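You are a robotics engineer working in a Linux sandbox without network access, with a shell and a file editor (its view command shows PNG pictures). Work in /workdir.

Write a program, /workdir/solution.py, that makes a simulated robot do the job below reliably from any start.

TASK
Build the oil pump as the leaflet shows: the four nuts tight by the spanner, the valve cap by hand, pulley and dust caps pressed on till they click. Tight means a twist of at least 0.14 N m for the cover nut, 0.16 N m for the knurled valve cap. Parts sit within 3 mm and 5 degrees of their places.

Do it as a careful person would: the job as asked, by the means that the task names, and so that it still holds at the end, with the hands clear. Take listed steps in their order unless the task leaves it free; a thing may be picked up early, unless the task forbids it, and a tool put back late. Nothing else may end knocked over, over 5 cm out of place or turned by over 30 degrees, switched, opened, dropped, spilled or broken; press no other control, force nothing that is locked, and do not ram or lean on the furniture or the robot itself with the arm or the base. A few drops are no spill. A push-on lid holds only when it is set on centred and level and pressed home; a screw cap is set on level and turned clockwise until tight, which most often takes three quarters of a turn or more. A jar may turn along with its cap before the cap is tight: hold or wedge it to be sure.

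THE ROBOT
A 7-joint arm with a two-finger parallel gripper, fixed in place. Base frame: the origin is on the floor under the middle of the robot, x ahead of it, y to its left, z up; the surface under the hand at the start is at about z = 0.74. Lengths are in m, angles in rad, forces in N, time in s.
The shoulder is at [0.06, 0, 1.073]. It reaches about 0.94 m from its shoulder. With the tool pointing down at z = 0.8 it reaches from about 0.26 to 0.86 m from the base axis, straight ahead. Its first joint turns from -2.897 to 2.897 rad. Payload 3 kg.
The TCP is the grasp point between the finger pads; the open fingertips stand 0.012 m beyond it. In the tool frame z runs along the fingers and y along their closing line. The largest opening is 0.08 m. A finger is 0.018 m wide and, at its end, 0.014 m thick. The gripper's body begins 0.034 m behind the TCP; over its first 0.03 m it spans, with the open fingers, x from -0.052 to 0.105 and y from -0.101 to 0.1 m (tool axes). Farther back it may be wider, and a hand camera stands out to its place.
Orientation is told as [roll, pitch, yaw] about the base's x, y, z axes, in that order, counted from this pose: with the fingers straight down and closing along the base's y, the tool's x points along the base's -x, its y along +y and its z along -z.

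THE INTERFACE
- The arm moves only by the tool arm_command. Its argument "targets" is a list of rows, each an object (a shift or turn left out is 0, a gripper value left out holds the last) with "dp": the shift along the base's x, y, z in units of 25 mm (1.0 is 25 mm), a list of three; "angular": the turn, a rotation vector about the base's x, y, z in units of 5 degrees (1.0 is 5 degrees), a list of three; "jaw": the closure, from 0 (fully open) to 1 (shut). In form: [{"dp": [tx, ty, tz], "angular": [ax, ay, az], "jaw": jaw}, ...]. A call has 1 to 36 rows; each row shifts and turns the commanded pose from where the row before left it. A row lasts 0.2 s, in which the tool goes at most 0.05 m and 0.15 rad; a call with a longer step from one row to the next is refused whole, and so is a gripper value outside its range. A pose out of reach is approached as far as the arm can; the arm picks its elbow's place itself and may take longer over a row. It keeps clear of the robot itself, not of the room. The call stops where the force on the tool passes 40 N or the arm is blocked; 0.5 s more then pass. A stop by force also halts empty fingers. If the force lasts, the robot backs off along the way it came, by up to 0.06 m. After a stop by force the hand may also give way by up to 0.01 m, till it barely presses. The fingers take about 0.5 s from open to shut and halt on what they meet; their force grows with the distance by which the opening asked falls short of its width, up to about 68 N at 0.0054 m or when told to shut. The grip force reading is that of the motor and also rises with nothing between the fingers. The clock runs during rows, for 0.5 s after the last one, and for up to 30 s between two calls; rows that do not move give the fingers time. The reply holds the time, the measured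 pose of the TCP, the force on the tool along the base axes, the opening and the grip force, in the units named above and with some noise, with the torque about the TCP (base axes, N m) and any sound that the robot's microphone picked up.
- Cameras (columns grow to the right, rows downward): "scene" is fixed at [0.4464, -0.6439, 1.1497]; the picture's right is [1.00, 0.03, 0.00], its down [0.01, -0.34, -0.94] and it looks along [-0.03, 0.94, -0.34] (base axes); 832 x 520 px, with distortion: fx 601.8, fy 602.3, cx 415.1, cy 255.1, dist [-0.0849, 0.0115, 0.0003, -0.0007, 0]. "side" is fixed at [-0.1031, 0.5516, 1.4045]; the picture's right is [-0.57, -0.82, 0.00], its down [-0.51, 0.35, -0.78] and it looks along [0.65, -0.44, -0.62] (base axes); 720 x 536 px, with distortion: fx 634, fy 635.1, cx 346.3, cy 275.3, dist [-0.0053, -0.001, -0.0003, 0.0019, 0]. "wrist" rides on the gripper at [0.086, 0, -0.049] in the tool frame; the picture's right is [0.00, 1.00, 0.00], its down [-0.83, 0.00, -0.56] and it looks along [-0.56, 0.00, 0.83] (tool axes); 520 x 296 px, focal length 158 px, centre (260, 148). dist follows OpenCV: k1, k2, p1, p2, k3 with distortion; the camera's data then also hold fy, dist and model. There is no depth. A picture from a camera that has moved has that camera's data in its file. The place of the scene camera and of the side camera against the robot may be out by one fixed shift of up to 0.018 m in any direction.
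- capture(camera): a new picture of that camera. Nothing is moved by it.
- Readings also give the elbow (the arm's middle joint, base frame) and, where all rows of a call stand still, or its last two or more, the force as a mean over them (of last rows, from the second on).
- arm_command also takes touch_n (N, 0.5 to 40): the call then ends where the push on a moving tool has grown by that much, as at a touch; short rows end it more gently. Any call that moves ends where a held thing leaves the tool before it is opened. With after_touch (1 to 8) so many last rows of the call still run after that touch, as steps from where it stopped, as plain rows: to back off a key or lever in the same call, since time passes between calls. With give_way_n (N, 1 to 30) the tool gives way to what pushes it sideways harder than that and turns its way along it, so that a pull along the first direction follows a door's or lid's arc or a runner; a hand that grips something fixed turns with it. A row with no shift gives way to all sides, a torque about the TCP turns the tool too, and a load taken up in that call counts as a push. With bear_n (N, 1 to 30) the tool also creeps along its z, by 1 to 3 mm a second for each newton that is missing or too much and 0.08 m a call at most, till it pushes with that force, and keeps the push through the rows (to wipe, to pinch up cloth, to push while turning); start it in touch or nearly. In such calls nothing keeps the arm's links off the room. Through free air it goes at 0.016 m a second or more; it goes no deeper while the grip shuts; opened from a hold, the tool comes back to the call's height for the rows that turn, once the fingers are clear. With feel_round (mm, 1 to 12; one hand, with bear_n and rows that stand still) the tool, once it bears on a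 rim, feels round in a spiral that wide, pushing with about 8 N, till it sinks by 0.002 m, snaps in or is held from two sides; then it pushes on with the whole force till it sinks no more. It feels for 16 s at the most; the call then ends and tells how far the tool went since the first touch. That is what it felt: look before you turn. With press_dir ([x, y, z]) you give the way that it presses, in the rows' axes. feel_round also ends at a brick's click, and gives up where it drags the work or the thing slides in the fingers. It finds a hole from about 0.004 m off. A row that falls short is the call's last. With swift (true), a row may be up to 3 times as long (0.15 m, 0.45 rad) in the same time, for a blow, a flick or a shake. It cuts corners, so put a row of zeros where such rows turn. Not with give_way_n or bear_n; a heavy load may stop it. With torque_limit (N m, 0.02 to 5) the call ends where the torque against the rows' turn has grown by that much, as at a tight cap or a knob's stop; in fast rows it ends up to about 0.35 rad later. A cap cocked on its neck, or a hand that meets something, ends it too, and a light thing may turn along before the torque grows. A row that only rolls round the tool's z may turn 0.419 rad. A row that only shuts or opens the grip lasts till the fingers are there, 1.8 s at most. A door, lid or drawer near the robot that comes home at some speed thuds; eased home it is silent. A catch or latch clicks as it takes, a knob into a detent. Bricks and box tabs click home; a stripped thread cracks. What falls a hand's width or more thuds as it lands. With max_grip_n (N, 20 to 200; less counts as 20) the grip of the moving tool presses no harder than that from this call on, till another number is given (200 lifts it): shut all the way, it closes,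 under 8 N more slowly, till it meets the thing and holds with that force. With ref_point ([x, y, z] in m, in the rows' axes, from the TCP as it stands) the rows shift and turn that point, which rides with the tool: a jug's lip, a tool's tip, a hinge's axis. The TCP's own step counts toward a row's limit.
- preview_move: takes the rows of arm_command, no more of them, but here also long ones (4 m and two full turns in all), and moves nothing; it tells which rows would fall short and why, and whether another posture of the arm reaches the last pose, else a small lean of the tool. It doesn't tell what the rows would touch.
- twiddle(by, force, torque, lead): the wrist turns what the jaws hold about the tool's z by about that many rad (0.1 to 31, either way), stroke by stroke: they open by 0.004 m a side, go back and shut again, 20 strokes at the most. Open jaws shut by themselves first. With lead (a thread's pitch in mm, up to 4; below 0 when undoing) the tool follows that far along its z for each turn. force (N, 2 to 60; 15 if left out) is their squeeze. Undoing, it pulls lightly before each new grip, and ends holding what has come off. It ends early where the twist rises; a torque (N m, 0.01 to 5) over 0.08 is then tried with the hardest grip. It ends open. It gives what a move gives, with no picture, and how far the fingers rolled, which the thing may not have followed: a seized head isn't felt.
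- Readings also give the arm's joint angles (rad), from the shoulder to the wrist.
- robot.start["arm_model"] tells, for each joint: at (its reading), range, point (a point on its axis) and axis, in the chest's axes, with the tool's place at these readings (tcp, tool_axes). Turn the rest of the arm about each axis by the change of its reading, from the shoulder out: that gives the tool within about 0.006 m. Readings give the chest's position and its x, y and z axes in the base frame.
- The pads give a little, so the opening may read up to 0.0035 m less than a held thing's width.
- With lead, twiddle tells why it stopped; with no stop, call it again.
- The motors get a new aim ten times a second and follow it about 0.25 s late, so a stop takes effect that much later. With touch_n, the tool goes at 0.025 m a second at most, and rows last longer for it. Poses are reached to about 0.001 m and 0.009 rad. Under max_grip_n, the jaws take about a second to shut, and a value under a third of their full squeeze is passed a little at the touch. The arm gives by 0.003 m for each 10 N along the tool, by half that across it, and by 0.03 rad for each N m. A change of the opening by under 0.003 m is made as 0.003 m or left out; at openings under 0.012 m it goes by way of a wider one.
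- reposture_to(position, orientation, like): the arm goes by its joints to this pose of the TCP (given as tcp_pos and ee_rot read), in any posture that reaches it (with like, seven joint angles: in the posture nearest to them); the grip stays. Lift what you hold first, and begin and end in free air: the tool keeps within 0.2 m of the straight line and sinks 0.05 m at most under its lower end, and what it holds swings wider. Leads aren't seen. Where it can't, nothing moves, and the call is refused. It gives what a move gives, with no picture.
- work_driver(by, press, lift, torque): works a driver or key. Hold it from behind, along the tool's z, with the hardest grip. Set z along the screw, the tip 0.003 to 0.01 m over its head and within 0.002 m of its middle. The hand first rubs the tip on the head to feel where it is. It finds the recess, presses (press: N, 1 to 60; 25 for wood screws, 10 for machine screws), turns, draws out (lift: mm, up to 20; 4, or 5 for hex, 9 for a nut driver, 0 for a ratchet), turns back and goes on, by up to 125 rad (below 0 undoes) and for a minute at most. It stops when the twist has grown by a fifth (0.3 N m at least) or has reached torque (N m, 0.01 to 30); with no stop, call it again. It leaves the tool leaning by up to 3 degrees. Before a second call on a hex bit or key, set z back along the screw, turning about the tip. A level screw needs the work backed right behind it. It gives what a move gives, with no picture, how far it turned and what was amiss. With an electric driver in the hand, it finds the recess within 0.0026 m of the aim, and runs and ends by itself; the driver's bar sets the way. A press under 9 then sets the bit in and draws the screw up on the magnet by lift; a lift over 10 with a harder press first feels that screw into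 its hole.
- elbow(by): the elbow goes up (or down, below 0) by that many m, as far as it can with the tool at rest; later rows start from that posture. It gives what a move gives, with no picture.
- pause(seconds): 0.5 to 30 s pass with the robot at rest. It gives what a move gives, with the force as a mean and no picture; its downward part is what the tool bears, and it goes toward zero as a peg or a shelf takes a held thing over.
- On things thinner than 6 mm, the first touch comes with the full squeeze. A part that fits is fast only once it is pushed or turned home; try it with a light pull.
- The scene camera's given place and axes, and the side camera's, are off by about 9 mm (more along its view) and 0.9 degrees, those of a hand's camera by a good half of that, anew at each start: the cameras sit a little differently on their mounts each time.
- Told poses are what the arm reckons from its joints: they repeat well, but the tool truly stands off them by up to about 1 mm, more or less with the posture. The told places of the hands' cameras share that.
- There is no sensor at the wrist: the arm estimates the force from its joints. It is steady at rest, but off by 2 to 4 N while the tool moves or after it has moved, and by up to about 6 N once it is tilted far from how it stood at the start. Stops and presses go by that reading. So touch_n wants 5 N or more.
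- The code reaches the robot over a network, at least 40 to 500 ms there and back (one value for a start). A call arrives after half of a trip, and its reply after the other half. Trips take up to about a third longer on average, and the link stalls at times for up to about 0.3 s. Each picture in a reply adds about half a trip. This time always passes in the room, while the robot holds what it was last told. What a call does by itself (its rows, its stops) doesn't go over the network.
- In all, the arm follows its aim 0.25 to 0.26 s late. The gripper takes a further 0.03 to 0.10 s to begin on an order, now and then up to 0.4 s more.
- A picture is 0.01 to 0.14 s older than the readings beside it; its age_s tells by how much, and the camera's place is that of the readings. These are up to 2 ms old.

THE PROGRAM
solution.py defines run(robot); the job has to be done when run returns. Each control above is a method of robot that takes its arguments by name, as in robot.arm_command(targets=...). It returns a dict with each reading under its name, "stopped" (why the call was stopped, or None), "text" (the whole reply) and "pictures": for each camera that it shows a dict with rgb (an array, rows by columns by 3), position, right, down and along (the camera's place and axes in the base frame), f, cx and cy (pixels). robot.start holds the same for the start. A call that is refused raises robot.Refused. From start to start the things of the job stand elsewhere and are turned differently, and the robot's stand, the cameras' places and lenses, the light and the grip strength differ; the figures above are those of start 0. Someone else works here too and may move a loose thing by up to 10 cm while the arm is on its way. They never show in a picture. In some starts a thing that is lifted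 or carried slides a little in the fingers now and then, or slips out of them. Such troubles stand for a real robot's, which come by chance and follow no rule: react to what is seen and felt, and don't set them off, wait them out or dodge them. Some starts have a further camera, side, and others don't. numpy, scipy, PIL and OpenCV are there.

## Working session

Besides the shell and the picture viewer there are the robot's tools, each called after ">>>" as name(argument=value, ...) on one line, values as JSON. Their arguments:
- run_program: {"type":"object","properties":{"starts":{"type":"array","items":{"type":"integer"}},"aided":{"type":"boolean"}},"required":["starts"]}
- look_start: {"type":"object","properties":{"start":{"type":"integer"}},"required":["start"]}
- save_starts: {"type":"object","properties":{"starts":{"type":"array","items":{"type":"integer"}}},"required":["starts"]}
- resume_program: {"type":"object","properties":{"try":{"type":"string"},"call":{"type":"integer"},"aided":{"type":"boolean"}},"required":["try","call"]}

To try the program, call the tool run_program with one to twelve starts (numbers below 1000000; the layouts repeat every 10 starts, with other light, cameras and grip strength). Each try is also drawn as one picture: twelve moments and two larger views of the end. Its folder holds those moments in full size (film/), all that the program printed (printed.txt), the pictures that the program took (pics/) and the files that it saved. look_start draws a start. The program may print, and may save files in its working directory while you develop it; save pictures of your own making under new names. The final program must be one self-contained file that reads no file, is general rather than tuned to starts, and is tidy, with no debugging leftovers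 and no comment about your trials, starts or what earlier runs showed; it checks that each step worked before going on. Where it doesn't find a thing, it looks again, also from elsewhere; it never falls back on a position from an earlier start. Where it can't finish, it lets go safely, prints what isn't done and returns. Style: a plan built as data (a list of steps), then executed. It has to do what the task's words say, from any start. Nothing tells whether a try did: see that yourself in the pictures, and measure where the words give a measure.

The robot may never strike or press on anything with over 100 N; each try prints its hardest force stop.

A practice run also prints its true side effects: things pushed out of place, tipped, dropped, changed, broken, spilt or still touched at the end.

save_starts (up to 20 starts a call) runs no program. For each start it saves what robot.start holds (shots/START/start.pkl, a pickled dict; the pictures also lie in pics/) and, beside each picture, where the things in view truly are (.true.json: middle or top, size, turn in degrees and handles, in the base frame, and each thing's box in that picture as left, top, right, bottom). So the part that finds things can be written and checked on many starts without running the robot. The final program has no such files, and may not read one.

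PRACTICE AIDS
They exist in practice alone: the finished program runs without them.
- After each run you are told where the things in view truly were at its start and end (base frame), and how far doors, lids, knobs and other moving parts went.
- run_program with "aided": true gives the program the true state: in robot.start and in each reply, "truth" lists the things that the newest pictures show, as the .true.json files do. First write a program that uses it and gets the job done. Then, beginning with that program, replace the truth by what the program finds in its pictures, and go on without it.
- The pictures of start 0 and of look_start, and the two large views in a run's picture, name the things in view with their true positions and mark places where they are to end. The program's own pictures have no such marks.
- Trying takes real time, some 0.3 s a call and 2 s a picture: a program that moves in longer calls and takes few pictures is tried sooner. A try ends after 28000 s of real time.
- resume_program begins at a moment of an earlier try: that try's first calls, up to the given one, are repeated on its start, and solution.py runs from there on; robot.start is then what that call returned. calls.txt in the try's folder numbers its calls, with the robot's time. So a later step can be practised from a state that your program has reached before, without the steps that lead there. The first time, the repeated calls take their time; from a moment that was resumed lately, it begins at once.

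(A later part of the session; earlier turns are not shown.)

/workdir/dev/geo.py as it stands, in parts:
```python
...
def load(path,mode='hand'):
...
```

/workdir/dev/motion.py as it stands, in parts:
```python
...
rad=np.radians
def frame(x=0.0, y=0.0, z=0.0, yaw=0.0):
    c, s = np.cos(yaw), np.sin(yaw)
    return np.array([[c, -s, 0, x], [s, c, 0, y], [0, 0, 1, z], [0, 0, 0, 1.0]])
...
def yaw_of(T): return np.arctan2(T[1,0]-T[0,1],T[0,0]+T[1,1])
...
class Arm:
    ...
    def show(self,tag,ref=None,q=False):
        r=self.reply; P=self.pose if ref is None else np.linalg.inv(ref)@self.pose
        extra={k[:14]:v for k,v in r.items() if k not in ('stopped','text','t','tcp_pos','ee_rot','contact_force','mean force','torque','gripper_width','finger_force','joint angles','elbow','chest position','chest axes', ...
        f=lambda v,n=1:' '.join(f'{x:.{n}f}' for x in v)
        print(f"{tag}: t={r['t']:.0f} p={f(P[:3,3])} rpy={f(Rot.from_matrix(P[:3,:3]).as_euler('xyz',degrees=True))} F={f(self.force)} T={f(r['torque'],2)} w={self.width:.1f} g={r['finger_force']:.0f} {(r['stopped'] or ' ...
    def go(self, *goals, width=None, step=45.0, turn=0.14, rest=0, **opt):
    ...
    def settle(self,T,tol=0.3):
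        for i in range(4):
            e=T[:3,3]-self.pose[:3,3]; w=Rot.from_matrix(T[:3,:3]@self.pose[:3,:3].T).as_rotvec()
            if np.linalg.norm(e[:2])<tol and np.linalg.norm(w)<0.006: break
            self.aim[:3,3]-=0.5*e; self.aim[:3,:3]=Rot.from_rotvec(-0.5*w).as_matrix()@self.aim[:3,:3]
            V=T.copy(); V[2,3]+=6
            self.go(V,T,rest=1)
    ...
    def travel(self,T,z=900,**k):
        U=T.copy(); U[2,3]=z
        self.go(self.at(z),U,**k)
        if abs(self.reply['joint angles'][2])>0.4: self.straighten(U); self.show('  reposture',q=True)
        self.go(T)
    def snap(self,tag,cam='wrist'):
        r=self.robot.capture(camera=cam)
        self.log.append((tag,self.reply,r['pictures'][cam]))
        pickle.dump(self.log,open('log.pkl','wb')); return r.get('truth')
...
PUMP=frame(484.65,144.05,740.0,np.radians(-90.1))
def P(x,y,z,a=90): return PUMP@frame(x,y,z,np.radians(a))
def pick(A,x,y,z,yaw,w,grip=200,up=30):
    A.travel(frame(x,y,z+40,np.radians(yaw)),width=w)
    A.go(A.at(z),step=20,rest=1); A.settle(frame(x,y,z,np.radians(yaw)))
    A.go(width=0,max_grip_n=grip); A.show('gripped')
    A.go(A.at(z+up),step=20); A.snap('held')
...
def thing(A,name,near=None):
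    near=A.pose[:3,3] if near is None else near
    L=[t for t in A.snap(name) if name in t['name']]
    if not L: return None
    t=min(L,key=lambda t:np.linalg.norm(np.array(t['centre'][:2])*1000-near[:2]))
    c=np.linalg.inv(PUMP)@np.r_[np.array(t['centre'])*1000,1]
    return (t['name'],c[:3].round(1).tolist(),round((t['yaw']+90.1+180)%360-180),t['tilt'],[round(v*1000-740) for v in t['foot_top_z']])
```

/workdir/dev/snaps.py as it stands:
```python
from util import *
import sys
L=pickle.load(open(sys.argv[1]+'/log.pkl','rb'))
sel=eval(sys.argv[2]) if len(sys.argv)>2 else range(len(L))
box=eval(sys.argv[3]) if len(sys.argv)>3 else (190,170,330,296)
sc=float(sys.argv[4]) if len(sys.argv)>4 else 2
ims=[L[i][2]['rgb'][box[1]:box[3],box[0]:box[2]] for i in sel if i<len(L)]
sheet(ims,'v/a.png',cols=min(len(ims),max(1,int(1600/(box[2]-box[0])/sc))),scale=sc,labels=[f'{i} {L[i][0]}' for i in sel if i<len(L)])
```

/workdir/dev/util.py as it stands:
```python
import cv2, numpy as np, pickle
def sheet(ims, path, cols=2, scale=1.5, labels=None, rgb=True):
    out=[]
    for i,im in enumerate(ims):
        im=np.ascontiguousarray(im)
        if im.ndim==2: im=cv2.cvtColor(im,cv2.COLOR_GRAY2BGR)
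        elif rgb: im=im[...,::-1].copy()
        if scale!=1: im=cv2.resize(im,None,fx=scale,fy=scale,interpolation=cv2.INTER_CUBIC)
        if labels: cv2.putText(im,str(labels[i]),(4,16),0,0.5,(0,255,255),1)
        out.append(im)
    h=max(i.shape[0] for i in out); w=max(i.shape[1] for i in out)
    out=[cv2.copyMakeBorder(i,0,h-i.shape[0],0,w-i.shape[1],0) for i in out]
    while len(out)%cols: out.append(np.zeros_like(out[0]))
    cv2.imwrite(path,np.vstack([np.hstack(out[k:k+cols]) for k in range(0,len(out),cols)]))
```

View /workdir/v/a.png

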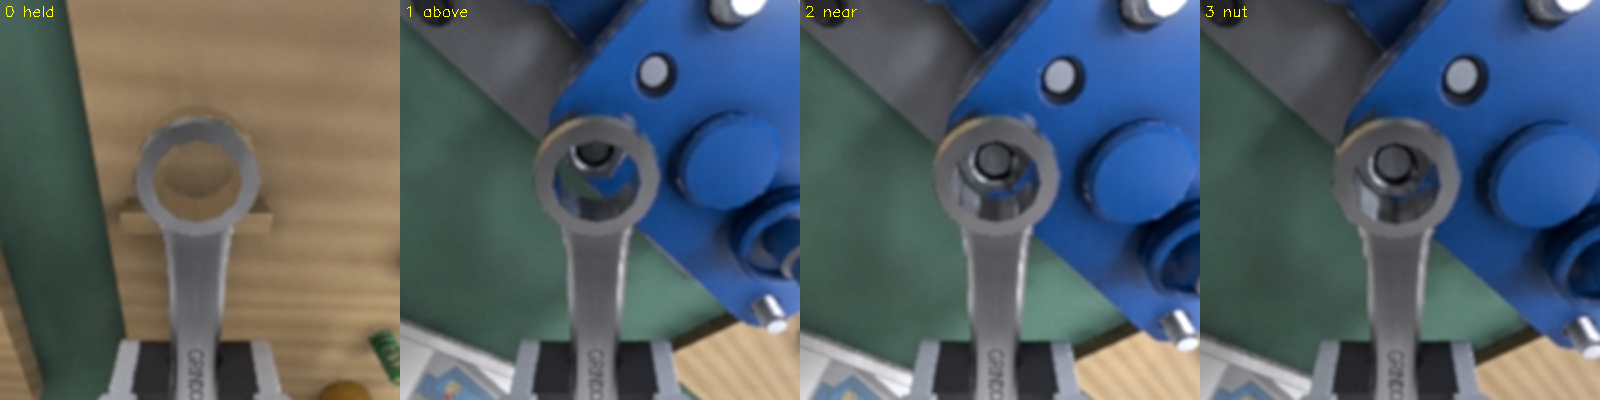

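```bash
cd /workdir && python3 dev/snaps.py runs/015_start0 "[0,1,3]" "(218,80,298,160)" 6.6
```

```text
(no output)
```

View /workdir/v/a.png

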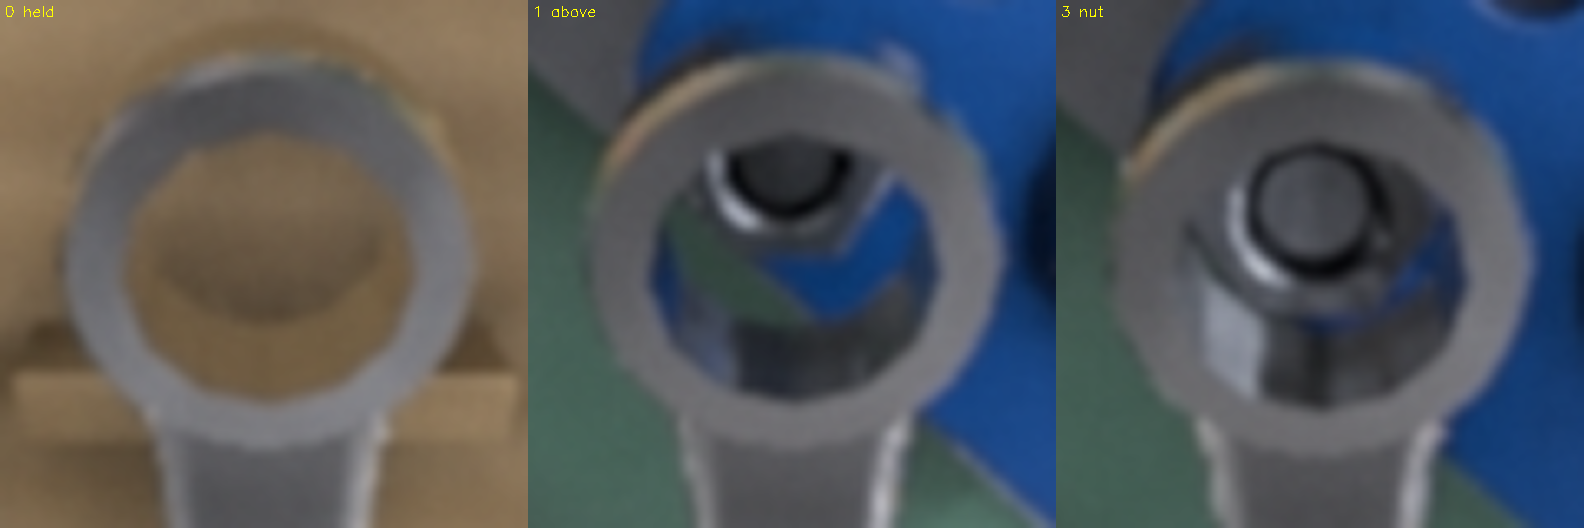

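```bash
cd /workdir && cat > dev/exp.py <<'EOF'
def run(robot):
    A=Arm(robot); L=60
    A.go(rest=3,bear_n=6,feel_round=1.5); A.show('felt',PUMP); A.snap('felt')
    S=lambda z,d: P(42,19,z,d)@frame(L,0,0)
    for d in (140,145,150,140,130):
        A.go(S(A.pose[2,3]-740,d),turn=0.03,bear_n=5); A.show('tw',PUMP); print(thing(A,'nut',P(42,19,0)[:3,3]))
EOF
cat dev/motion.py dev/exp.py > solution.py
```

```text
(no output)
```

>>> resume_program(try="015_start0", call=274, aided=true)

```text
start 0: the program ran to its end; ended at 440 s after 12 calls; force stops 0; side effects: pump spanner is still touched; picture: runs/016_start0/film.png
truly, at the start (base frame, m): bronze bush middle [0.61, 0.187, 0.749], turned 179.0 degrees; dowel pin middle [0.356, -0.103, 0.765], turned -85.0 degrees; bronze bush middle [0.646, 0.154, 0.749], turned -109.0 degrees; dowel pin middle [0.361, -0.155, 0.765], turned -85.0 degrees; shaft seal middle [0.582, -0.002, 0.745], turned -87.0 degrees; gear chamber middle [0.353, 0.446, 0.764], turned -96.0 degrees; copper gasket middle [0.452, 0.436, 0.767], turned -96.0 degrees; pump cover middle [0.557, 0.426, 0.764], turned -96.0 degrees; long-shaft gear middle [0.404, 0.104, 0.779], turned -151.0 degrees; short-shaft gear middle [0.325, 0.126, 0.763], turned 132.0 degrees; valve piston middle [0.359, 0.238, 0.748], turned -173.0 degrees; valve spring middle [0.51, -0.141, 0.765], turned -85.0 degrees; cover nut middle [0.406, -0.099, 0.759], turned -85.0 degrees; cover nut middle [0.411, -0.15, 0.759], turned -85.0 degrees; cover nut middle [0.462, 0.058, 0.755], turned 43.0 degrees; cover nut middle [0.46, -0.146, 0.759], turned -85.0 degrees
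truly, at the end (base frame, m): dowel pin middle [0.485, 0.102, 0.789], turned -80.0 degrees; shaft seal middle [0.582, -0.002, 0.745], turned -87.0 degrees; gear chamber middle [0.485, 0.145, 0.79], turned -90.0 degrees; copper gasket middle [0.485, 0.145, 0.801], turned -90.0 degrees; pump cover middle [0.485, 0.144, 0.812], turned -89.0 degrees; long-shaft gear middle [0.485, 0.159, 0.806], turned -150.0 degrees; valve piston middle [0.359, 0.238, 0.748], turned -173.0 degrees; valve spring middle [0.51, -0.141, 0.765], turned -85.0 degrees; cover nut middle [0.406, -0.098, 0.759], turned -85.0 degrees; cover nut middle [0.504, 0.102, 0.819], turned -15.0 degrees; cover nut middle [0.462, 0.058, 0.755], turned 43.0 degrees; cover nut middle [0.461, -0.145, 0.759], turned -85.0 degrees; knurled valve cap middle [0.561, -0.141, 0.762], turned -85.0 degrees; drive pulley middle [0.491, 0.322, 0.762], turned -96.0 degrees; dust cap middle [0.646, 0.01, 0.747], turned 29.0 degrees; dust cap middle [0.613, -0.132, 0.761], turned -85.0 degrees
felt: t=430 p=-0.1 60.9 65.8 rpy=-0.6 8.9 135.4 F=-0.3 -0.4 3.8 T=0.07 0.08 0.08 w=12.2 g=68 stopped in row 3: it sank and bears again, or is held from two sides {'the tool went ': [-0.0005, -0.0006, -0.0278]} 
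tw: t=432 p=-4.0 57.9 67.0 rpy=-0.1 0.3 140.1 F=1.1 -1.0 5.3 T=-0.05 0.10 0.07 w=12.4 g=68   
('cover nut', [42.0, 19.4, 79.0], 75, 0, [74, 85])
tw: t=434 p=-7.2 53.5 66.8 rpy=0.1 0.2 145.1 F=0.5 0.7 3.8 T=-0.17 -0.08 0.09 w=12.4 g=69   
('cover nut', [42.0, 19.4, 79.0], 75, 0, [74, 85])
tw: t=435 p=-10.1 51.2 68.2 rpy=0.2 -0.6 149.3 F=7.2 1.6 5.6 T=0.10 -0.01 -0.26 w=12.2 g=68   
('cover nut', [42.0, 19.4, 79.0], 75, 0, [74, 85])
tw: t=437 p=-4.0 56.9 66.6 rpy=-0.1 0.3 140.7 F=3.2 -0.8 4.6 T=-0.26 -0.01 0.29 w=12.4 g=68   
('cover nut', [42.0, 19.4, 79.0], 75, 0, [74, 85])
tw: t=440 p=3.3 64.2 66.9 rpy=-0.2 0.1 130.2 F=3.5 -0.6 4.7 T=-0.33 0.16 0.28 w=12.4 g=68   
('cover nut', [42.0, 19.4, 79.0], 75, 0, [74, 85])
```

```bash
cd /workdir && python3 dev/snaps.py runs/016_start0 "range(6)" "(195,60,325,230)" 2
```

```text
(no output)
```

View /workdir/v/a.png

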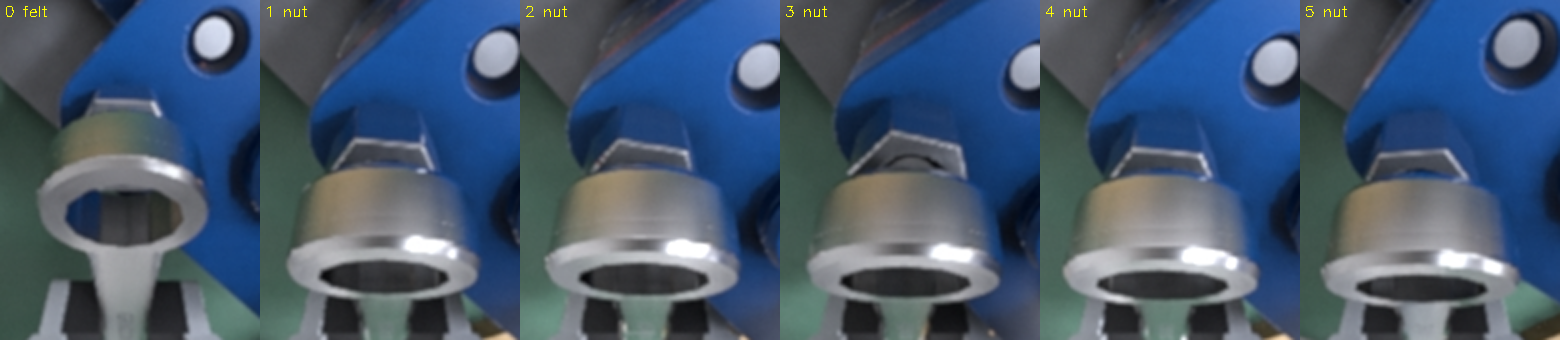

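```bash
cd /workdir && cat > dev/exp.py <<'EOF'
def run(robot):
    A=Arm(robot)
    A.go(width=24,rest=2)
    G=88; L=150.9-G
    a=rad(5.38)
    pick(A,417.64+G*np.cos(a),-237.65+G*np.sin(a),774,5.38,30)
    S=lambda z,d,b=0: P(42,19,z,d)@frame(-b,0,0,rad(-15))@frame(-L,0,0)
    A.travel(S(86,285,26)); A.settle(S(86,285,26)); A.show('above',PUMP,q=True); A.snap('above')
    A.go(S(86,285,0),step=2,touch_n=8); A.show('in',PUMP); print(thing(A,'nut',P(42,19,0)[:3,3]))
    A.snap('side','side'); A.snap('scene','scene')
    for d in range(280,200,-5):
        A.go(S(86,d),turn=0.03,rest=2); A.show(f'turn {d}',PUMP); print('    ',thing(A,'nut',P(42,19,0)[:3,3]))
        if A.reply['stopped']: break
EOF
cat dev/motion.py dev/exp.py > solution.py
```

```text
(no output)
```

>>> resume_program(try="014_start0", call=254, aided=true)

```text
start 0: the program ran to its end; ended at 458 s after 55 calls; force stops 0; side effects: pump spanner is still touched; picture: runs/017_start0/film.png
truly, at the start (base frame, m): bronze bush middle [0.61, 0.187, 0.749], turned 179.0 degrees; dowel pin middle [0.356, -0.103, 0.765], turned -85.0 degrees; bronze bush middle [0.646, 0.154, 0.749], turned -109.0 degrees; dowel pin middle [0.361, -0.155, 0.765], turned -85.0 degrees; shaft seal middle [0.582, -0.002, 0.745], turned -87.0 degrees; gear chamber middle [0.353, 0.446, 0.764], turned -96.0 degrees; copper gasket middle [0.452, 0.436, 0.767], turned -96.0 degrees; pump cover middle [0.557, 0.426, 0.764], turned -96.0 degrees; long-shaft gear middle [0.404, 0.104, 0.779], turned -151.0 degrees; short-shaft gear middle [0.325, 0.126, 0.763], turned 132.0 degrees; valve piston middle [0.359, 0.238, 0.748], turned -173.0 degrees; valve spring middle [0.51, -0.141, 0.765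], turned -85.0 degrees; cover nut middle [0.406, -0.099, 0.759], turned -85.0 degrees; cover nut middle [0.411, -0.15, 0.759], turned -85.0 degrees; cover nut middle [0.462, 0.058, 0.755], turned 43.0 degrees; cover nut middle [0.46, -0.146, 0.759], turned -85.0 degrees
truly, at the end (base frame, m): shaft seal middle [0.582, -0.002, 0.745], turned -87.0 degrees; gear chamber middle [0.485, 0.145, 0.79], turned -90.0 degrees; copper gasket middle [0.485, 0.145, 0.801], turned -90.0 degrees; pump cover middle [0.485, 0.145, 0.812], turned -90.0 degrees; long-shaft gear middle [0.485, 0.159, 0.806], turned -150.0 degrees; valve piston middle [0.359, 0.238, 0.748], turned -173.0 degrees; valve spring middle [0.51, -0.141, 0.765], turned -85.0 degrees; cover nut middle [0.406, -0.098, 0.759], turned -85.0 degrees; cover nut middle [0.504, 0.102, 0.819], turned -33.0 degrees; cover nut middle [0.462, 0.058, 0.755], turned 43.0 degrees; cover nut middle [0.461, -0.145, 0.759], turned -85.0 degrees; knurled valve cap middle [0.561, -0.141, 0.762], turned -85.0 degrees; drive pulley middle [0.491, 0.322, 0.762], turned -96.0 degrees; dust cap middle [0.646, 0.01, 0.747], turned 29.0 degrees; dust cap middle [0.613, -0.132, 0.761], turned -85.0 degrees; spanner middle [0.518, 0.028, 0.821], turned 100.0 degrees
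-2.0 T=0.19 -0.51 -0.72 w=13.1 g=68   
     ('cover nut', [42.0, 19.4, 79.0], 91, 0, [74, 85])
turn 275: t=432 p=52.1 92.9 90.9 rpy=-0.7 1.8 -101.1 F=30.6 5.0 -1.6 T=0.00 -0.49 -0.65 w=13.1 g=68   
     ('cover nut', [42.0, 19.4, 79.0], 86, 0, [74, 85])
turn 270: t=433 p=58.6 92.0 90.3 rpy=-0.8 1.5 -106.2 F=30.9 2.4 -1.5 T=0.16 -0.30 -0.57 w=13.1 g=68   
     ('cover nut', [42.0, 19.4, 79.0], 81, 0, [74, 85])
turn 265: t=435 p=64.6 90.4 90.6 rpy=-1.0 1.6 -111.1 F=29.7 -0.7 -0.4 T=0.01 -0.25 -0.59 w=13.1 g=68   
     ('cover nut', [42.0, 19.4, 79.0], 77, 0, [74, 85])
turn 260: t=437 p=70.8 88.0 90.1 rpy=-1.0 1.3 -116.0 F=29.8 -4.3 -3.0 T=0.08 -0.42 -0.53 w=13.1 g=68   
     ('cover nut', [42.0, 19.4, 79.0], 73, 0, [74, 85])
turn 255: t=439 p=76.8 85.0 90.4 rpy=-1.1 1.4 -121.2 F=30.1 -6.7 -1.0 T=0.01 -0.35 -0.60 w=13.1 g=68   
     ('cover nut', [42.0, 19.4, 79.0], 70, 0, [74, 85])
turn 250: t=441 p=82.1 82.2 90.2 rpy=-1.3 1.2 -126.0 F=28.4 -8.7 -1.4 T=0.00 -0.41 -0.49 w=13.1 g=68   
     ('cover nut', [42.0, 19.4, 79.0], 67, 0, [74, 85])
turn 245: t=443 p=88.0 78.0 90.3 rpy=-1.2 1.1 -131.2 F=26.4 -11.5 -1.5 T=0.10 -0.33 -0.41 w=13.1 g=68   
     ('cover nut', [42.0, 19.4, 79.0], 65, 0, [74, 85])
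turn 240: t=445 p=92.5 74.1 90.0 rpy=-1.2 1.2 -136.2 F=26.4 -14.8 -1.6 T=0.12 -0.37 -0.49 w=13.1 g=68   
     ('cover nut', [42.0, 19.4, 79.0], 63, 0, [74, 85])
turn 235: t=446 p=97.1 69.3 89.6 rpy=-1.4 0.9 -141.3 F=24.2 -17.7 -1.1 T=0.28 -0.24 -0.34 w=13.1 g=68   
     ('cover nut', [42.0, 19.4, 79.0], 62, 0, [74, 85])
turn 230: t=448 p=101.4 64.3 89.6 rpy=-1.3 0.9 -146.2 F=24.2 -20.5 -0.3 T=0.12 -0.36 -0.47 w=13.1 g=69   
     ('cover nut', [42.0, 19.4, 79.0], 59, 0, [74, 85])
turn 225: t=450 p=105.3 59.2 89.2 rpy=-1.2 0.8 -151.3 F=20.6 -22.9 0.6 T=0.30 -0.46 -0.30 w=13.1 g=68   
     ('cover nut', [42.0, 19.4, 79.0], 58, 0, [74, 85])
turn 220: t=452 p=108.5 53.7 88.7 rpy=-1.2 0.6 -156.2 F=18.4 -24.5 1.5 T=0.01 -0.40 -0.06 w=13.1 g=68   
     ('cover nut', [42.0, 19.4, 79.0], 56, 0, [74, 85])
turn 215: t=454 p=100.5 41.8 85.9 rpy=-0.4 0.2 -160.6 F=2.6 -2.2 -0.9 T=0.28 -0.56 -0.28 w=12.9 g=68   
     ('cover nut', [42.0, 19.4, 79.0], 62, 0, [74, 85])
turn 210: t=456 p=102.3 37.2 85.8 rpy=-0.5 0.2 -165.1 F=4.6 -1.5 -1.3 T=0.29 -0.27 -0.19 w=12.9 g=68   
     ('cover nut', [42.0, 19.4, 79.0], 62, 0, [74, 85])
turn 205: t=458 p=103.6 31.9 85.9 rpy=-0.5 0.2 -170.1 F=5.7 -2.0 -2.6 T=0.27 -0.36 -0.18 w=12.9 g=68   
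     ('cover nut', [42.0, 19.4, 79.0], 58, 0, [74, 85])
```

```bash
cd /workdir && head -16 runs/017_start0/printed.txt | cut -c1-200
```

```text
  reposture: t=403 p=505.4 -229.5 900.4 rpy=0.3 0.2 5.5 F=-0.5 -0.8 -0.3 T=0.00 -0.09 -0.17 w=30.4 g=0   -0.46 0.14 -0.01 2.39 0.01 0.62 -0.58
gripped: t=412 p=505.0 -229.1 773.5 rpy=0.2 -0.1 5.1 F=-0.8 0.0 1.0 T=0.03 -0.19 -0.11 w=13.1 g=68   
  reposture: t=420 p=591.6 109.1 900.1 rpy=0.1 -0.1 179.8 F=-0.6 0.2 0.0 T=-0.04 -0.18 0.08 w=13.1 g=68   0.18 0.24 0.02 2.24 -0.01 0.66 -2.93
above: t=425 p=35.4 107.2 86.4 rpy=0.1 -0.1 -90.1 F=-1.4 -0.1 -0.4 T=-0.06 -0.33 0.01 w=13.1 g=68   0.16 0.40 0.04 2.24 -0.03 0.50 -2.92
in: t=427 p=37.6 97.5 86.4 rpy=-0.1 -0.1 -90.3 F=0.2 0.0 -0.5 T=0.06 -0.27 -0.13 w=13.1 g=68 stopped in row 8: touch  
('cover nut', [42.0, 19.4, 79.0], 75, 0, [74, 85])
turn 280: t=430 p=44.7 93.9 90.5 rpy=-0.7 1.6 -95.6 F=30.7 5.8 -2.0 T=0.19 -0.51 -0.72 w=13.1 g=68   
     ('cover nut', [42.0, 19.4, 79.0], 91, 0, [74, 85])
turn 275: t=432 p=52.1 92.9 90.9 rpy=-0.7 1.8 -101.1 F=30.6 5.0 -1.6 T=0.00 -0.49 -0.65 w=13.1 g=68   
     ('cover nut', [42.0, 19.4, 79.0], 86, 0, [74, 85])
turn 270: t=433 p=58.6 92.0 90.3 rpy=-0.8 1.5 -106.2 F=30.9 2.4 -1.5 T=0.16 -0.30 -0.57 w=13.1 g=68   
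     ('cover nut', [42.0, 19.4, 79.0], 81, 0, [74, 85])
turn 265: t=435 p=64.6 90.4 90.6 rpy=-1.0 1.6 -111.1 F=29.7 -0.7 -0.4 T=0.01 -0.25 -0.59 w=13.1 g=68   
     ('cover nut', [42.0, 19.4, 79.0], 77, 0, [74, 85])
turn 260: t=437 p=70.8 88.0 90.1 rpy=-1.0 1.3 -116.0 F=29.8 -4.3 -3.0 T=0.08 -0.42 -0.53 w=13.1 g=68   
     ('cover nut', [42.0, 19.4, 79.0], 73, 0, [74, 85])
```

```bash
cd /workdir && python3 - <<'EOF'
import sys; sys.path.insert(0,'dev')
from util import *
L=pickle.load(open('runs/017_start0/log.pkl','rb'))
print([l[0] for l in L][:8])
ims=[cv2.resize(L[i][2]['rgb'][190:296,200:316],None,fx=4,fy=4,interpolation=cv2.INTER_CUBIC) for i in (0,1,2,5)]
ims+=[cv2.resize(L[3][2]['rgb'][200:306,290:406],None,fx=4,fy=4,interpolation=cv2.INTER_CUBIC),cv2.resize(L[4][2]['rgb'][250:356,410:526],None,fx=4,fy=4,interpolation=cv2.INTER_CUBIC)]
sheet(ims,'v/a.png',cols=3,scale=1)
EOF
cat dev/ba5.py | head -40
```

```text
['held', 'above', 'nut', 'side', 'scene', 'nut', 'nut', 'nut']
from ba4 import *
def rot(E,T): return [(ap(T,e[0]),e[1]@T[:3,:3].T) for e in E]
def span(p):
    T=frame(p['rx'],p['ry'],p['rz'])@twist(np.array([0,0,0,0,np.radians(p['tilt']),0]))
    E=rot([circ(0,0,0,p['r'],24),arc(0,0,0,p['R'],50,310,24)],T)
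    J=frame(0,0,p['jz'],np.radians(p['ja']))
    E+=rot([line((-2,s*p['g'],0),(10,s*p['g'],0),8) for s in(-1,1)]+[arc(p['ox'],p['oy'],0,p['oR'],70,125,8),arc(p['ox'],p['oy'],0,p['oR'],230,290,8)]+[line((p['b'],0,0),(p['b']+3.9,s*6.7,0),5,0.2) for s in(-1,1)],J)
    for s in(-1,1): E+=[line((-130,p['sy']+s*p['w0'],p['sz']),(-35,p['sy']+s*p['w1'],p['sz']),24,0)]
    return E,[]
a=np.radians(5); c=np.array([490,-240])+np.array([[np.cos(a),-np.sin(a)],[np.sin(a),np.cos(a)]])@[79,9.8]
go('ring',(c[0],c[1],754,5),dict(rx=-151.5,ry=-1,rz=19,tilt=10,r=7.5,R=10.5,jz=18.5,ja=15,g=6.7,ox=-2,oy=-0.5,oR=15,b=-7.8,sy=-1,w0=6,w1=7.4,sz=17),span,tags=['ring','mid','open'],sched=(4,3,2,2,1.5,1.5),show=(1,3,7),fixed=('b',))
T=frame(.5,.33,.770,0)
sheet(out+[ortho(l[2],T,40,40,4) for l in L if l[0]=='pulley'],'v/a.png',cols=3,scale=1)
```

View /workdir/v/a.png

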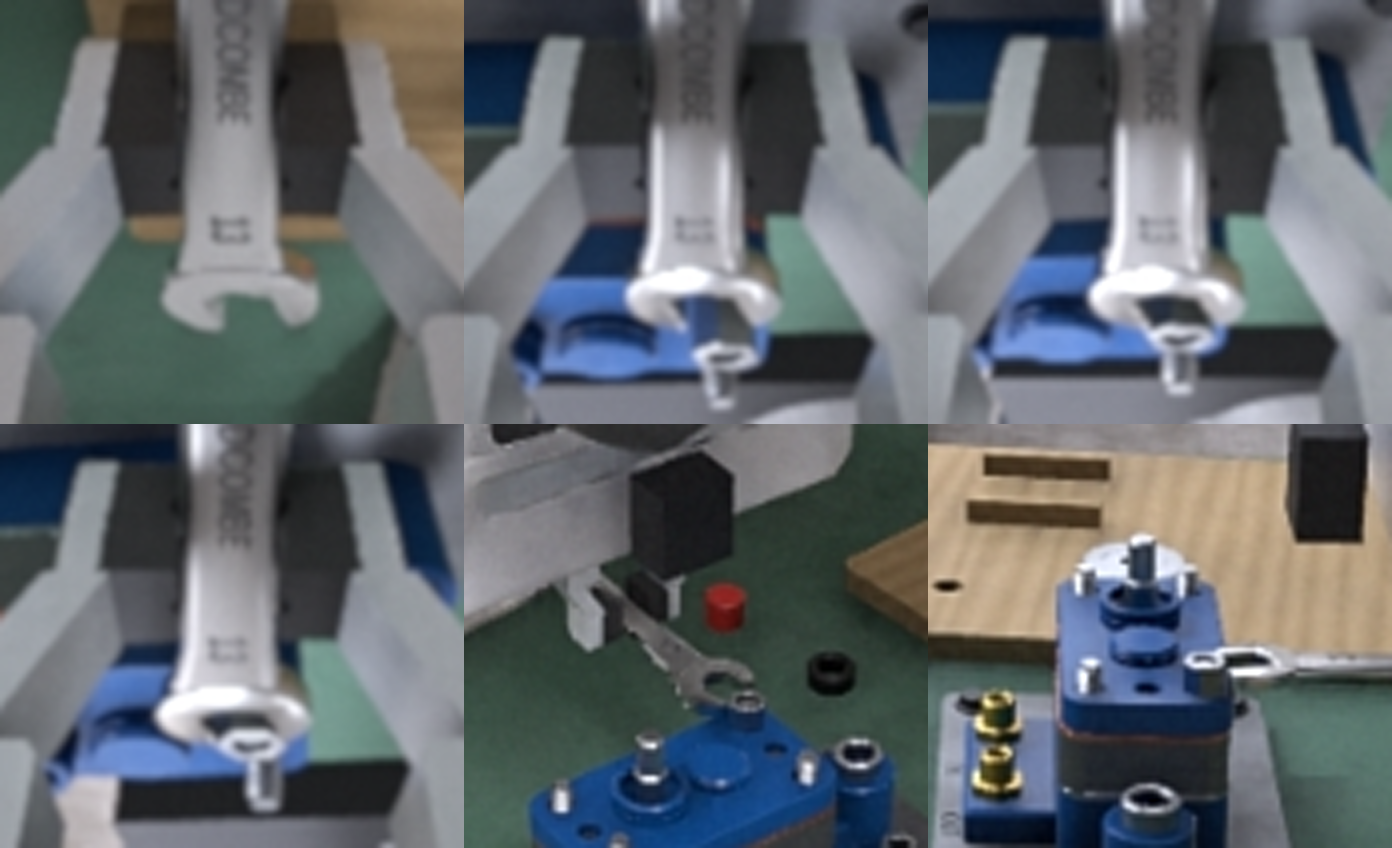

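```bash
cd /workdir && python3 dev/ba5.py 2>&1 | tail -4; tail -30 dev/ba4.py
```

```text
== ring
rms 0.255 n 871
x=567.85(0.07)  y=-223.52(0.05)  a=77.62(0.90)  rx=-150.85(0.09)  ry=-2.44(0.15)  rz=18.72(0.12)  tilt=0.15(0.89)  r=7.24(0.05)  R=10.24(0.06)  jz=16.47(0.09)  ja=16.42(0.67)  g=6.82(0.05)  ox=-1.65(0.14)  oy=-0.02(0.08)  oR=14.85(0.05)  sy=-2.45(0.09)  w0=5.93(0.05)  w1=7.07(0.05)  sz=15.14(0.14)
yaw 4.447166600779868
from ba2 import *
0 and go('chamber',(352.3,445.7,754,-95.7),dict(PL,h=20,pr=18.3),lambda p:(plate(p)+pock(p),[]),show=())
0 and go('pulley',(503,330,754,0),dict(h=16,R=22,r=5.3),lambda p:([circ(0,0,p['h'],p['R'],40),circ(0,0,p['h'],p['r'])],[]),sched=(14,10,6,4,2,1.5,1.5),fixed='a',show=())
0 and go('cap',(560,-141.5,754,0),dict(h=18,r=12),lambda p:([circ(0,0,p['h'],p['r'],40)],[]),fixed='a',show=())
0 and go('ring',(414,-247,754,0),dict(h=20,R=11,r=7.5),lambda p:([circ(0,0,p['h'],p['r'],24),arc(0,0,p['h'],p['R'],45,315,24)],[]),fixed='a',sched=(12,8,6,4,2,1.5,1.5),tags=['ring','mid'],show=())
E=twist(np.array([P0[f'Ac{j}'] for j in range(6)])*MM)
def ortho(p,T,hx,hy,s=6):
    gx,gy=np.meshgrid(np.arange(-hx,hx,1/s),np.arange(hy,-hy,-1/s))
    uv=(proj(camT(p)@E,ap(T,np.c_[gx.ravel(),gy.ravel(),0*gx.ravel()]*MM)).reshape(*gx.shape,2)-0.5).astype(np.float32)
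    im=cv2.remap(p['rgb'],uv[...,0],uv[...,1],cv2.INTER_CUBIC)
    for x in range(-hx//10*10,hx,10):
        for y in range(-hy//10*10,hy,10): cv2.circle(im,(int((x+hx)*s),int((hy-y)*s)),2 if x or y else 4,(255,0,0),-1)
    return im
if __name__=='__main__':
    T=frame(.49,-.24,.772,np.radians(5))
    sheet([ortho(l[2],T,110,24) for l in L if l[0]=='mid'],'v/a.png',cols=1,scale=1)
```

```bash
cd /workdir && cat > dev/exp.py <<'EOF'
def run(robot):
    A=Arm(robot)
    A.go(width=24,rest=2)
    G=88; L=150.85-G
    a=rad(4.45)
    pick(A,417.64+G*np.cos(a),-237.65+G*np.sin(a),774,4.45,30)
    S=lambda z,d,b=0: P(42,19,z,d)@frame(-b,0,0,rad(-15))@frame(-L,-2.45,0)
    N=lambda: thing(A,'nut',P(42,19,0)[:3,3])
    A.travel(S(86,285,22)); A.settle(S(86,285,22)); A.show('above',PUMP,q=True); A.snap('above')
    A.go(S(86,285,0),step=2,touch_n=8); A.show('in',P(42,19,0,285)@frame(0,0,0,rad(-15))@frame(-L,-2.45)); print(N())
    A.snap('side','side'); A.snap('scene','scene')
    if np.linalg.norm(A.pose[:3,3]-S(86,285)[:3,3])>4: return
    for d in range(280,200,-5):
        A.go(S(86,d),turn=0.03,rest=2); A.show(f'turn {d}',S(86,d)); print('    ',N(), 'Tnut %.2f'%(A.reply['torque'][2]+np.cross((A.pose[:3,3]-P(42,19,0)[:3,3])/1000,A.force)[2]))
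        if A.reply['stopped']: break
EOF
cat dev/motion.py dev/exp.py > solution.py
```

```text
(no output)
```

>>> resume_program(try="014_start0", call=254, aided=true)

```text
start 0: the program ran to its end; ended at 424 s after 20 calls; force stops 0; side effects: pump spanner is still touched; picture: runs/018_start0/film.png
truly, at the start (base frame, m): bronze bush middle [0.61, 0.187, 0.749], turned 179.0 degrees; dowel pin middle [0.356, -0.103, 0.765], turned -85.0 degrees; bronze bush middle [0.646, 0.154, 0.749], turned -109.0 degrees; dowel pin middle [0.361, -0.155, 0.765], turned -85.0 degrees; shaft seal middle [0.582, -0.002, 0.745], turned -87.0 degrees; gear chamber middle [0.353, 0.446, 0.764], turned -96.0 degrees; copper gasket middle [0.452, 0.436, 0.767], turned -96.0 degrees; pump cover middle [0.557, 0.426, 0.764], turned -96.0 degrees; long-shaft gear middle [0.404, 0.104, 0.779], turned -151.0 degrees; short-shaft gear middle [0.325, 0.126, 0.763], turned 132.0 degrees; valve piston middle [0.359, 0.238, 0.748], turned -173.0 degrees; valve spring middle [0.51, -0.141, 0.765], turned -85.0 degrees; cover nut middle [0.406, -0.099, 0.759], turned -85.0 degrees; cover nut middle [0.411, -0.15, 0.759], turned -85.0 degrees; cover nut middle [0.462, 0.058, 0.755], turned 43.0 degrees; cover nut middle [0.46, -0.146, 0.759], turned -85.0 degrees
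truly, at the end (base frame, m): shaft seal middle [0.582, -0.002, 0.745], turned -87.0 degrees; gear chamber middle [0.485, 0.145, 0.79], turned -90.0 degrees; copper gasket middle [0.485, 0.145, 0.801], turned -90.0 degrees; pump cover middle [0.485, 0.145, 0.812], turned -90.0 degrees; long-shaft gear middle [0.485, 0.159, 0.806], turned -150.0 degrees; valve piston middle [0.359, 0.238, 0.748], turned -173.0 degrees; valve spring middle [0.51, -0.141, 0.765], turned -85.0 degrees; cover nut middle [0.406, -0.098, 0.759], turned -85.0 degrees; cover nut middle [0.504, 0.102, 0.819], turned -18.0 degrees; cover nut middle [0.462, 0.058, 0.755], turned 43.0 degrees; cover nut middle [0.461, -0.145, 0.759], turned -85.0 degrees; knurled valve cap middle [0.561, -0.141, 0.762], turned -85.0 degrees; drive pulley middle [0.491, 0.322, 0.762], turned -96.0 degrees; dust cap middle [0.646, 0.01, 0.747], turned 29.0 degrees; dust cap middle [0.613, -0.132, 0.761], turned -85.0 degrees; spanner middle [0.592, 0.107, 0.821], turned -179.0 degrees
  reposture: t=403 p=505.3 -231.0 899.9 rpy=0.2 0.1 4.6 F=-0.2 -0.5 0.1 T=0.01 -0.08 -0.18 w=30.4 g=0   -0.46 0.14 -0.02 2.39 0.01 0.62 -0.56
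gripped: t=406 p=505.3 -231.1 774.0 rpy=0.2 0.1 4.6 F=-0.5 -0.1 1.3 T=-0.02 0.00 -0.08 w=13.1 g=68   
  reposture: t=415 p=587.4 110.4 899.4 rpy=0.1 0.0 -179.9 F=-0.5 -0.1 -0.3 T=0.09 -0.04 0.00 w=13.1 g=68   0.18 0.23 0.02 2.26 -0.01 0.65 -2.93
above: t=421 p=33.3 102.9 85.8 rpy=0.1 -0.1 -89.8 F=-1.5 1.0 -0.5 T=-0.22 -0.36 0.26 w=13.1 g=68   0.17 0.40 0.04 2.26 -0.03 0.49 -2.92
in: t=424 p=-13.5 -3.8 86.1 rpy=-0.0 0.1 0.3 F=-0.4 -0.3 -0.8 T=-0.01 -0.31 0.09 w=13.1 g=68 stopped in row 7: touch  
('cover nut', [42.0, 19.4, 79.0], 72, 0, [74, 85])
```

```bash
cd /workdir && head -12 runs/018_start0/printed.txt | cut -c1-200
```

```text
  reposture: t=403 p=505.3 -231.0 899.9 rpy=0.2 0.1 4.6 F=-0.2 -0.5 0.1 T=0.01 -0.08 -0.18 w=30.4 g=0   -0.46 0.14 -0.02 2.39 0.01 0.62 -0.56
gripped: t=406 p=505.3 -231.1 774.0 rpy=0.2 0.1 4.6 F=-0.5 -0.1 1.3 T=-0.02 0.00 -0.08 w=13.1 g=68   
  reposture: t=415 p=587.4 110.4 899.4 rpy=0.1 0.0 -179.9 F=-0.5 -0.1 -0.3 T=0.09 -0.04 0.00 w=13.1 g=68   0.18 0.23 0.02 2.26 -0.01 0.65 -2.93
above: t=421 p=33.3 102.9 85.8 rpy=0.1 -0.1 -89.8 F=-1.5 1.0 -0.5 T=-0.22 -0.36 0.26 w=13.1 g=68   0.17 0.40 0.04 2.26 -0.03 0.49 -2.92
in: t=424 p=-13.5 -3.8 86.1 rpy=-0.0 0.1 0.3 F=-0.4 -0.3 -0.8 T=-0.01 -0.31 0.09 w=13.1 g=68 stopped in row 7: touch  
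('cover nut', [42.0, 19.4, 79.0], 72, 0, [74, 85])
```

```bash
cd /workdir && cat > dev/exp.py <<'EOF'
def run(robot):
    A=Arm(robot)
    G=88; L=150.85-G
    H=frame(0,0,0,rad(-15))@frame(-L,-2.45,0)
    S=lambda z,d,b=0,y=0: P(42,19,z,d)@frame(-b,y,0)@H
    N=lambda: thing(A,'nut',P(42,19,0)[:3,3])
    def J(d):
        T=np.linalg.inv(P(42,19,86,d))@A.pose@np.linalg.inv(H); return T[:3,3].round(2),np.degrees(yaw_of(T)).round(1)
    d=282
    for y in (0,0.4,0.8,1.2,1.6,-0.4,-0.8):
        A.go(S(86,d,24,y),S(86,d,19,y),step=5,rest=1); print('before',y,J(d)); A.snap('b')
        A.go(S(86,d,4,y),step=1,touch_n=6); n=N(); print('   in',J(d),A.force,n[2]); d=n[2]+210
EOF
cat dev/motion.py dev/exp.py > solution.py
```

```text
(no output)
```

>>> resume_program(try="018_start0", call=271, aided=true)

```text
start 0: the program ran to its end; ended at 455 s after 28 calls; force stops 0; side effects: pump spanner is still touched; picture: runs/019_start0/film.png
truly, at the start (base frame, m): bronze bush middle [0.61, 0.187, 0.749], turned 179.0 degrees; dowel pin middle [0.356, -0.103, 0.765], turned -85.0 degrees; bronze bush middle [0.646, 0.154, 0.749], turned -109.0 degrees; dowel pin middle [0.361, -0.155, 0.765], turned -85.0 degrees; shaft seal middle [0.582, -0.002, 0.745], turned -87.0 degrees; gear chamber middle [0.353, 0.446, 0.764], turned -96.0 degrees; copper gasket middle [0.452, 0.436, 0.767], turned -96.0 degrees; pump cover middle [0.557, 0.426, 0.764], turned -96.0 degrees; long-shaft gear middle [0.404, 0.104, 0.779], turned -151.0 degrees; short-shaft gear middle [0.325, 0.126, 0.763], turned 132.0 degrees; valve piston middle [0.359, 0.238, 0.748], turned -173.0 degrees; valve spring middle [0.51, -0.141, 0.765], turned -85.0 degrees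; cover nut middle [0.406, -0.099, 0.759], turned -85.0 degrees; cover nut middle [0.411, -0.15, 0.759], turned -85.0 degrees; cover nut middle [0.462, 0.058, 0.755], turned 43.0 degrees; cover nut middle [0.46, -0.146, 0.759], turned -85.0 degrees
truly, at the end (base frame, m): shaft seal middle [0.582, -0.002, 0.745], turned -87.0 degrees; gear chamber middle [0.485, 0.145, 0.79], turned -90.0 degrees; copper gasket middle [0.485, 0.145, 0.801], turned -90.0 degrees; pump cover middle [0.485, 0.145, 0.812], turned -90.0 degrees; long-shaft gear middle [0.485, 0.159, 0.806], turned -150.0 degrees; valve piston middle [0.359, 0.238, 0.748], turned -173.0 degrees; valve spring middle [0.51, -0.141, 0.765], turned -85.0 degrees; cover nut middle [0.406, -0.098, 0.759], turned -85.0 degrees; cover nut middle [0.504, 0.102, 0.819], turned -18.0 degrees; cover nut middle [0.462, 0.058, 0.755], turned 43.0 degrees; cover nut middle [0.461, -0.145, 0.759], turned -85.0 degrees; knurled valve cap middle [0.561, -0.141, 0.762], turned -85.0 degrees; drive pulley middle [0.491, 0.322, 0.762], turned -96.0 degrees; dust cap middle [0.646, 0.01, 0.747], turned 29.0 degrees; dust cap middle [0.613, -0.132, 0.761], turned -85.0 degrees; spanner middle [0.593, 0.103, 0.82], turned 177.0 degrees
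before 0 (array([-19.11,  -0.3 ,  -0.33]), np.float64(-0.1))
   in (array([-14.39,  -0.24,  -0.52]), np.float64(0.0)) [-0.6 -1.2 -0.7] 72
before 0.4 (array([-18.81,   0.12,   0.48]), np.float64(-0.0))
   in (array([-14.52,   0.13,  -0.02]), np.float64(-0.0)) [ 0.3  0.6 -0.8] 72
before 0.8 (array([-18.84,   0.94,  -0.22]), np.float64(-0.0))
   in (array([-14.07,   0.3 ,  -0.13]), np.float64(0.0)) [-0.4  0.5 -1.1] 72
before 1.2 (array([-19.52,   1.15,   0.17]), np.float64(0.0))
   in (array([-14.45,   0.46,  -0.43]), np.float64(-0.1)) [-0.1  0.7 -1.1] 72
before 1.6 (array([-18.38,   1.21,  -0.83]), np.float64(0.0))
   in (array([-14.66,   0.96,  -0.82]), np.float64(-0.3)) [-0.7  1.2 -1. ] 72
before -0.4 (array([-19.66,  -0.95,   0.25]), np.float64(-0.3))
   in (array([-14.5 ,  -0.27,  -0.56]), np.float64(-0.2)) [-0.1  0.4 -0.6] 72
before -0.8 (array([-19.17,  -1.54,   0.2 ]), np.float64(-0.2))
   in (array([-14.66,  -0.52,   0.23]), np.float64(-0.1)) [-1.1 -1.2  0.1] 72
```

```bash
cd /workdir && python3 - <<'EOF'
import sys; sys.path.insert(0,'dev')
from util import *
L=pickle.load(open('runs/018_start0/log.pkl','rb'))
M=pickle.load(open('runs/019_start0/log.pkl','rb'))
z=lambda im,x,y,s=10,w=52,h=42: cv2.resize(im[y:y+h,x:x+w],None,fx=s,fy=s,interpolation=cv2.INTER_CUBIC)
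ims=[z(M[i][2]['rgb'],234,250) for i in (0,1,9)]
ims+=[z(L[3][2]['rgb'],330,255),z(L[4][2]['rgb'],465,295),z(L[0][2]['rgb'],234,250)]
sheet(ims,'v/a.png',cols=3,scale=1)
EOF
```

```text
(no output)
```

View /workdir/v/a.png

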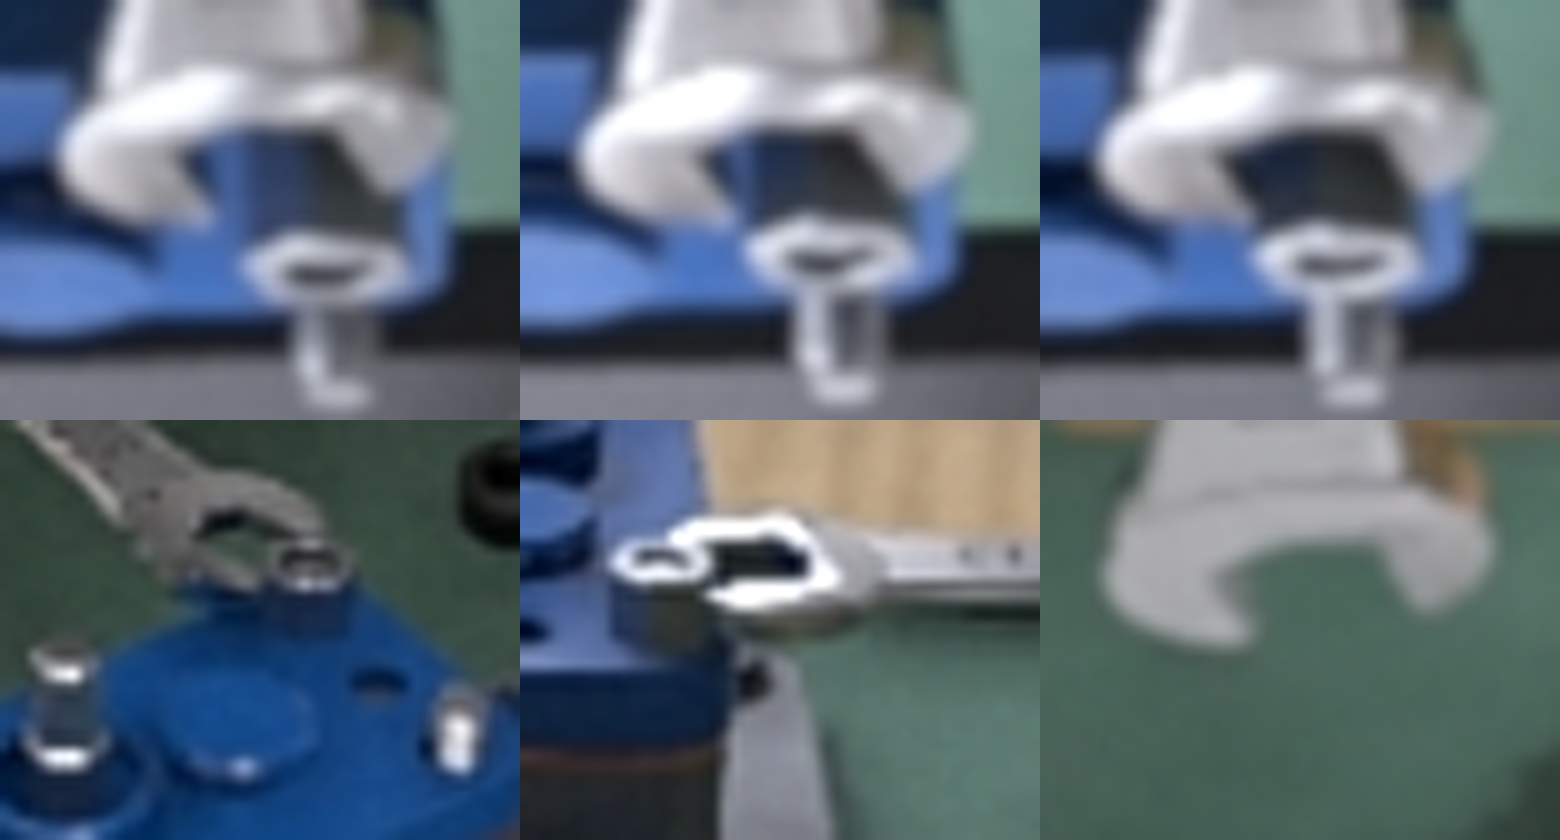

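```bash
cd /workdir && cat > dev/exp.py <<'EOF'
def run(robot):
    A=Arm(robot)
    G=88; L=150.85-G
    H=frame(0,0,0,rad(-15))@frame(-L,-2.45,0)
    S=lambda z,d,b=0,y=0: P(42,19,z,d)@frame(-b,y,0)@H
    N=lambda: thing(A,'nut',P(42,19,0)[:3,3])
    def J(d):
        T=np.linalg.inv(P(42,19,86,d))@A.pose@np.linalg.inv(H); return T[:3,3].round(2).tolist(),float(np.degrees(yaw_of(T)).round(1))
    d=282
    A.go(S(86,d,19,0),step=5)
    for e,f in ((0,12),(3,10),(6,10),(-3,10),(-6,10),(10,10),(-10,10),(0,25)):
        A.go(A.aim@frame(-6,0,0),S(86,d+e,24),S(86,d+e,19),step=5,rest=1); print('before',e,f,J(d+e))
        A.go(S(86,d+e,4),step=1,touch_n=f); n=N(); print('   in',J(d+e),A.force,n[2]); 
        if J(d+e)[0][0]>-8: A.go(S(86,d+e,19),step=4)
        d=n[2]+210
EOF
cat dev/motion.py dev/exp.py > solution.py
```

```text
(no output)
```

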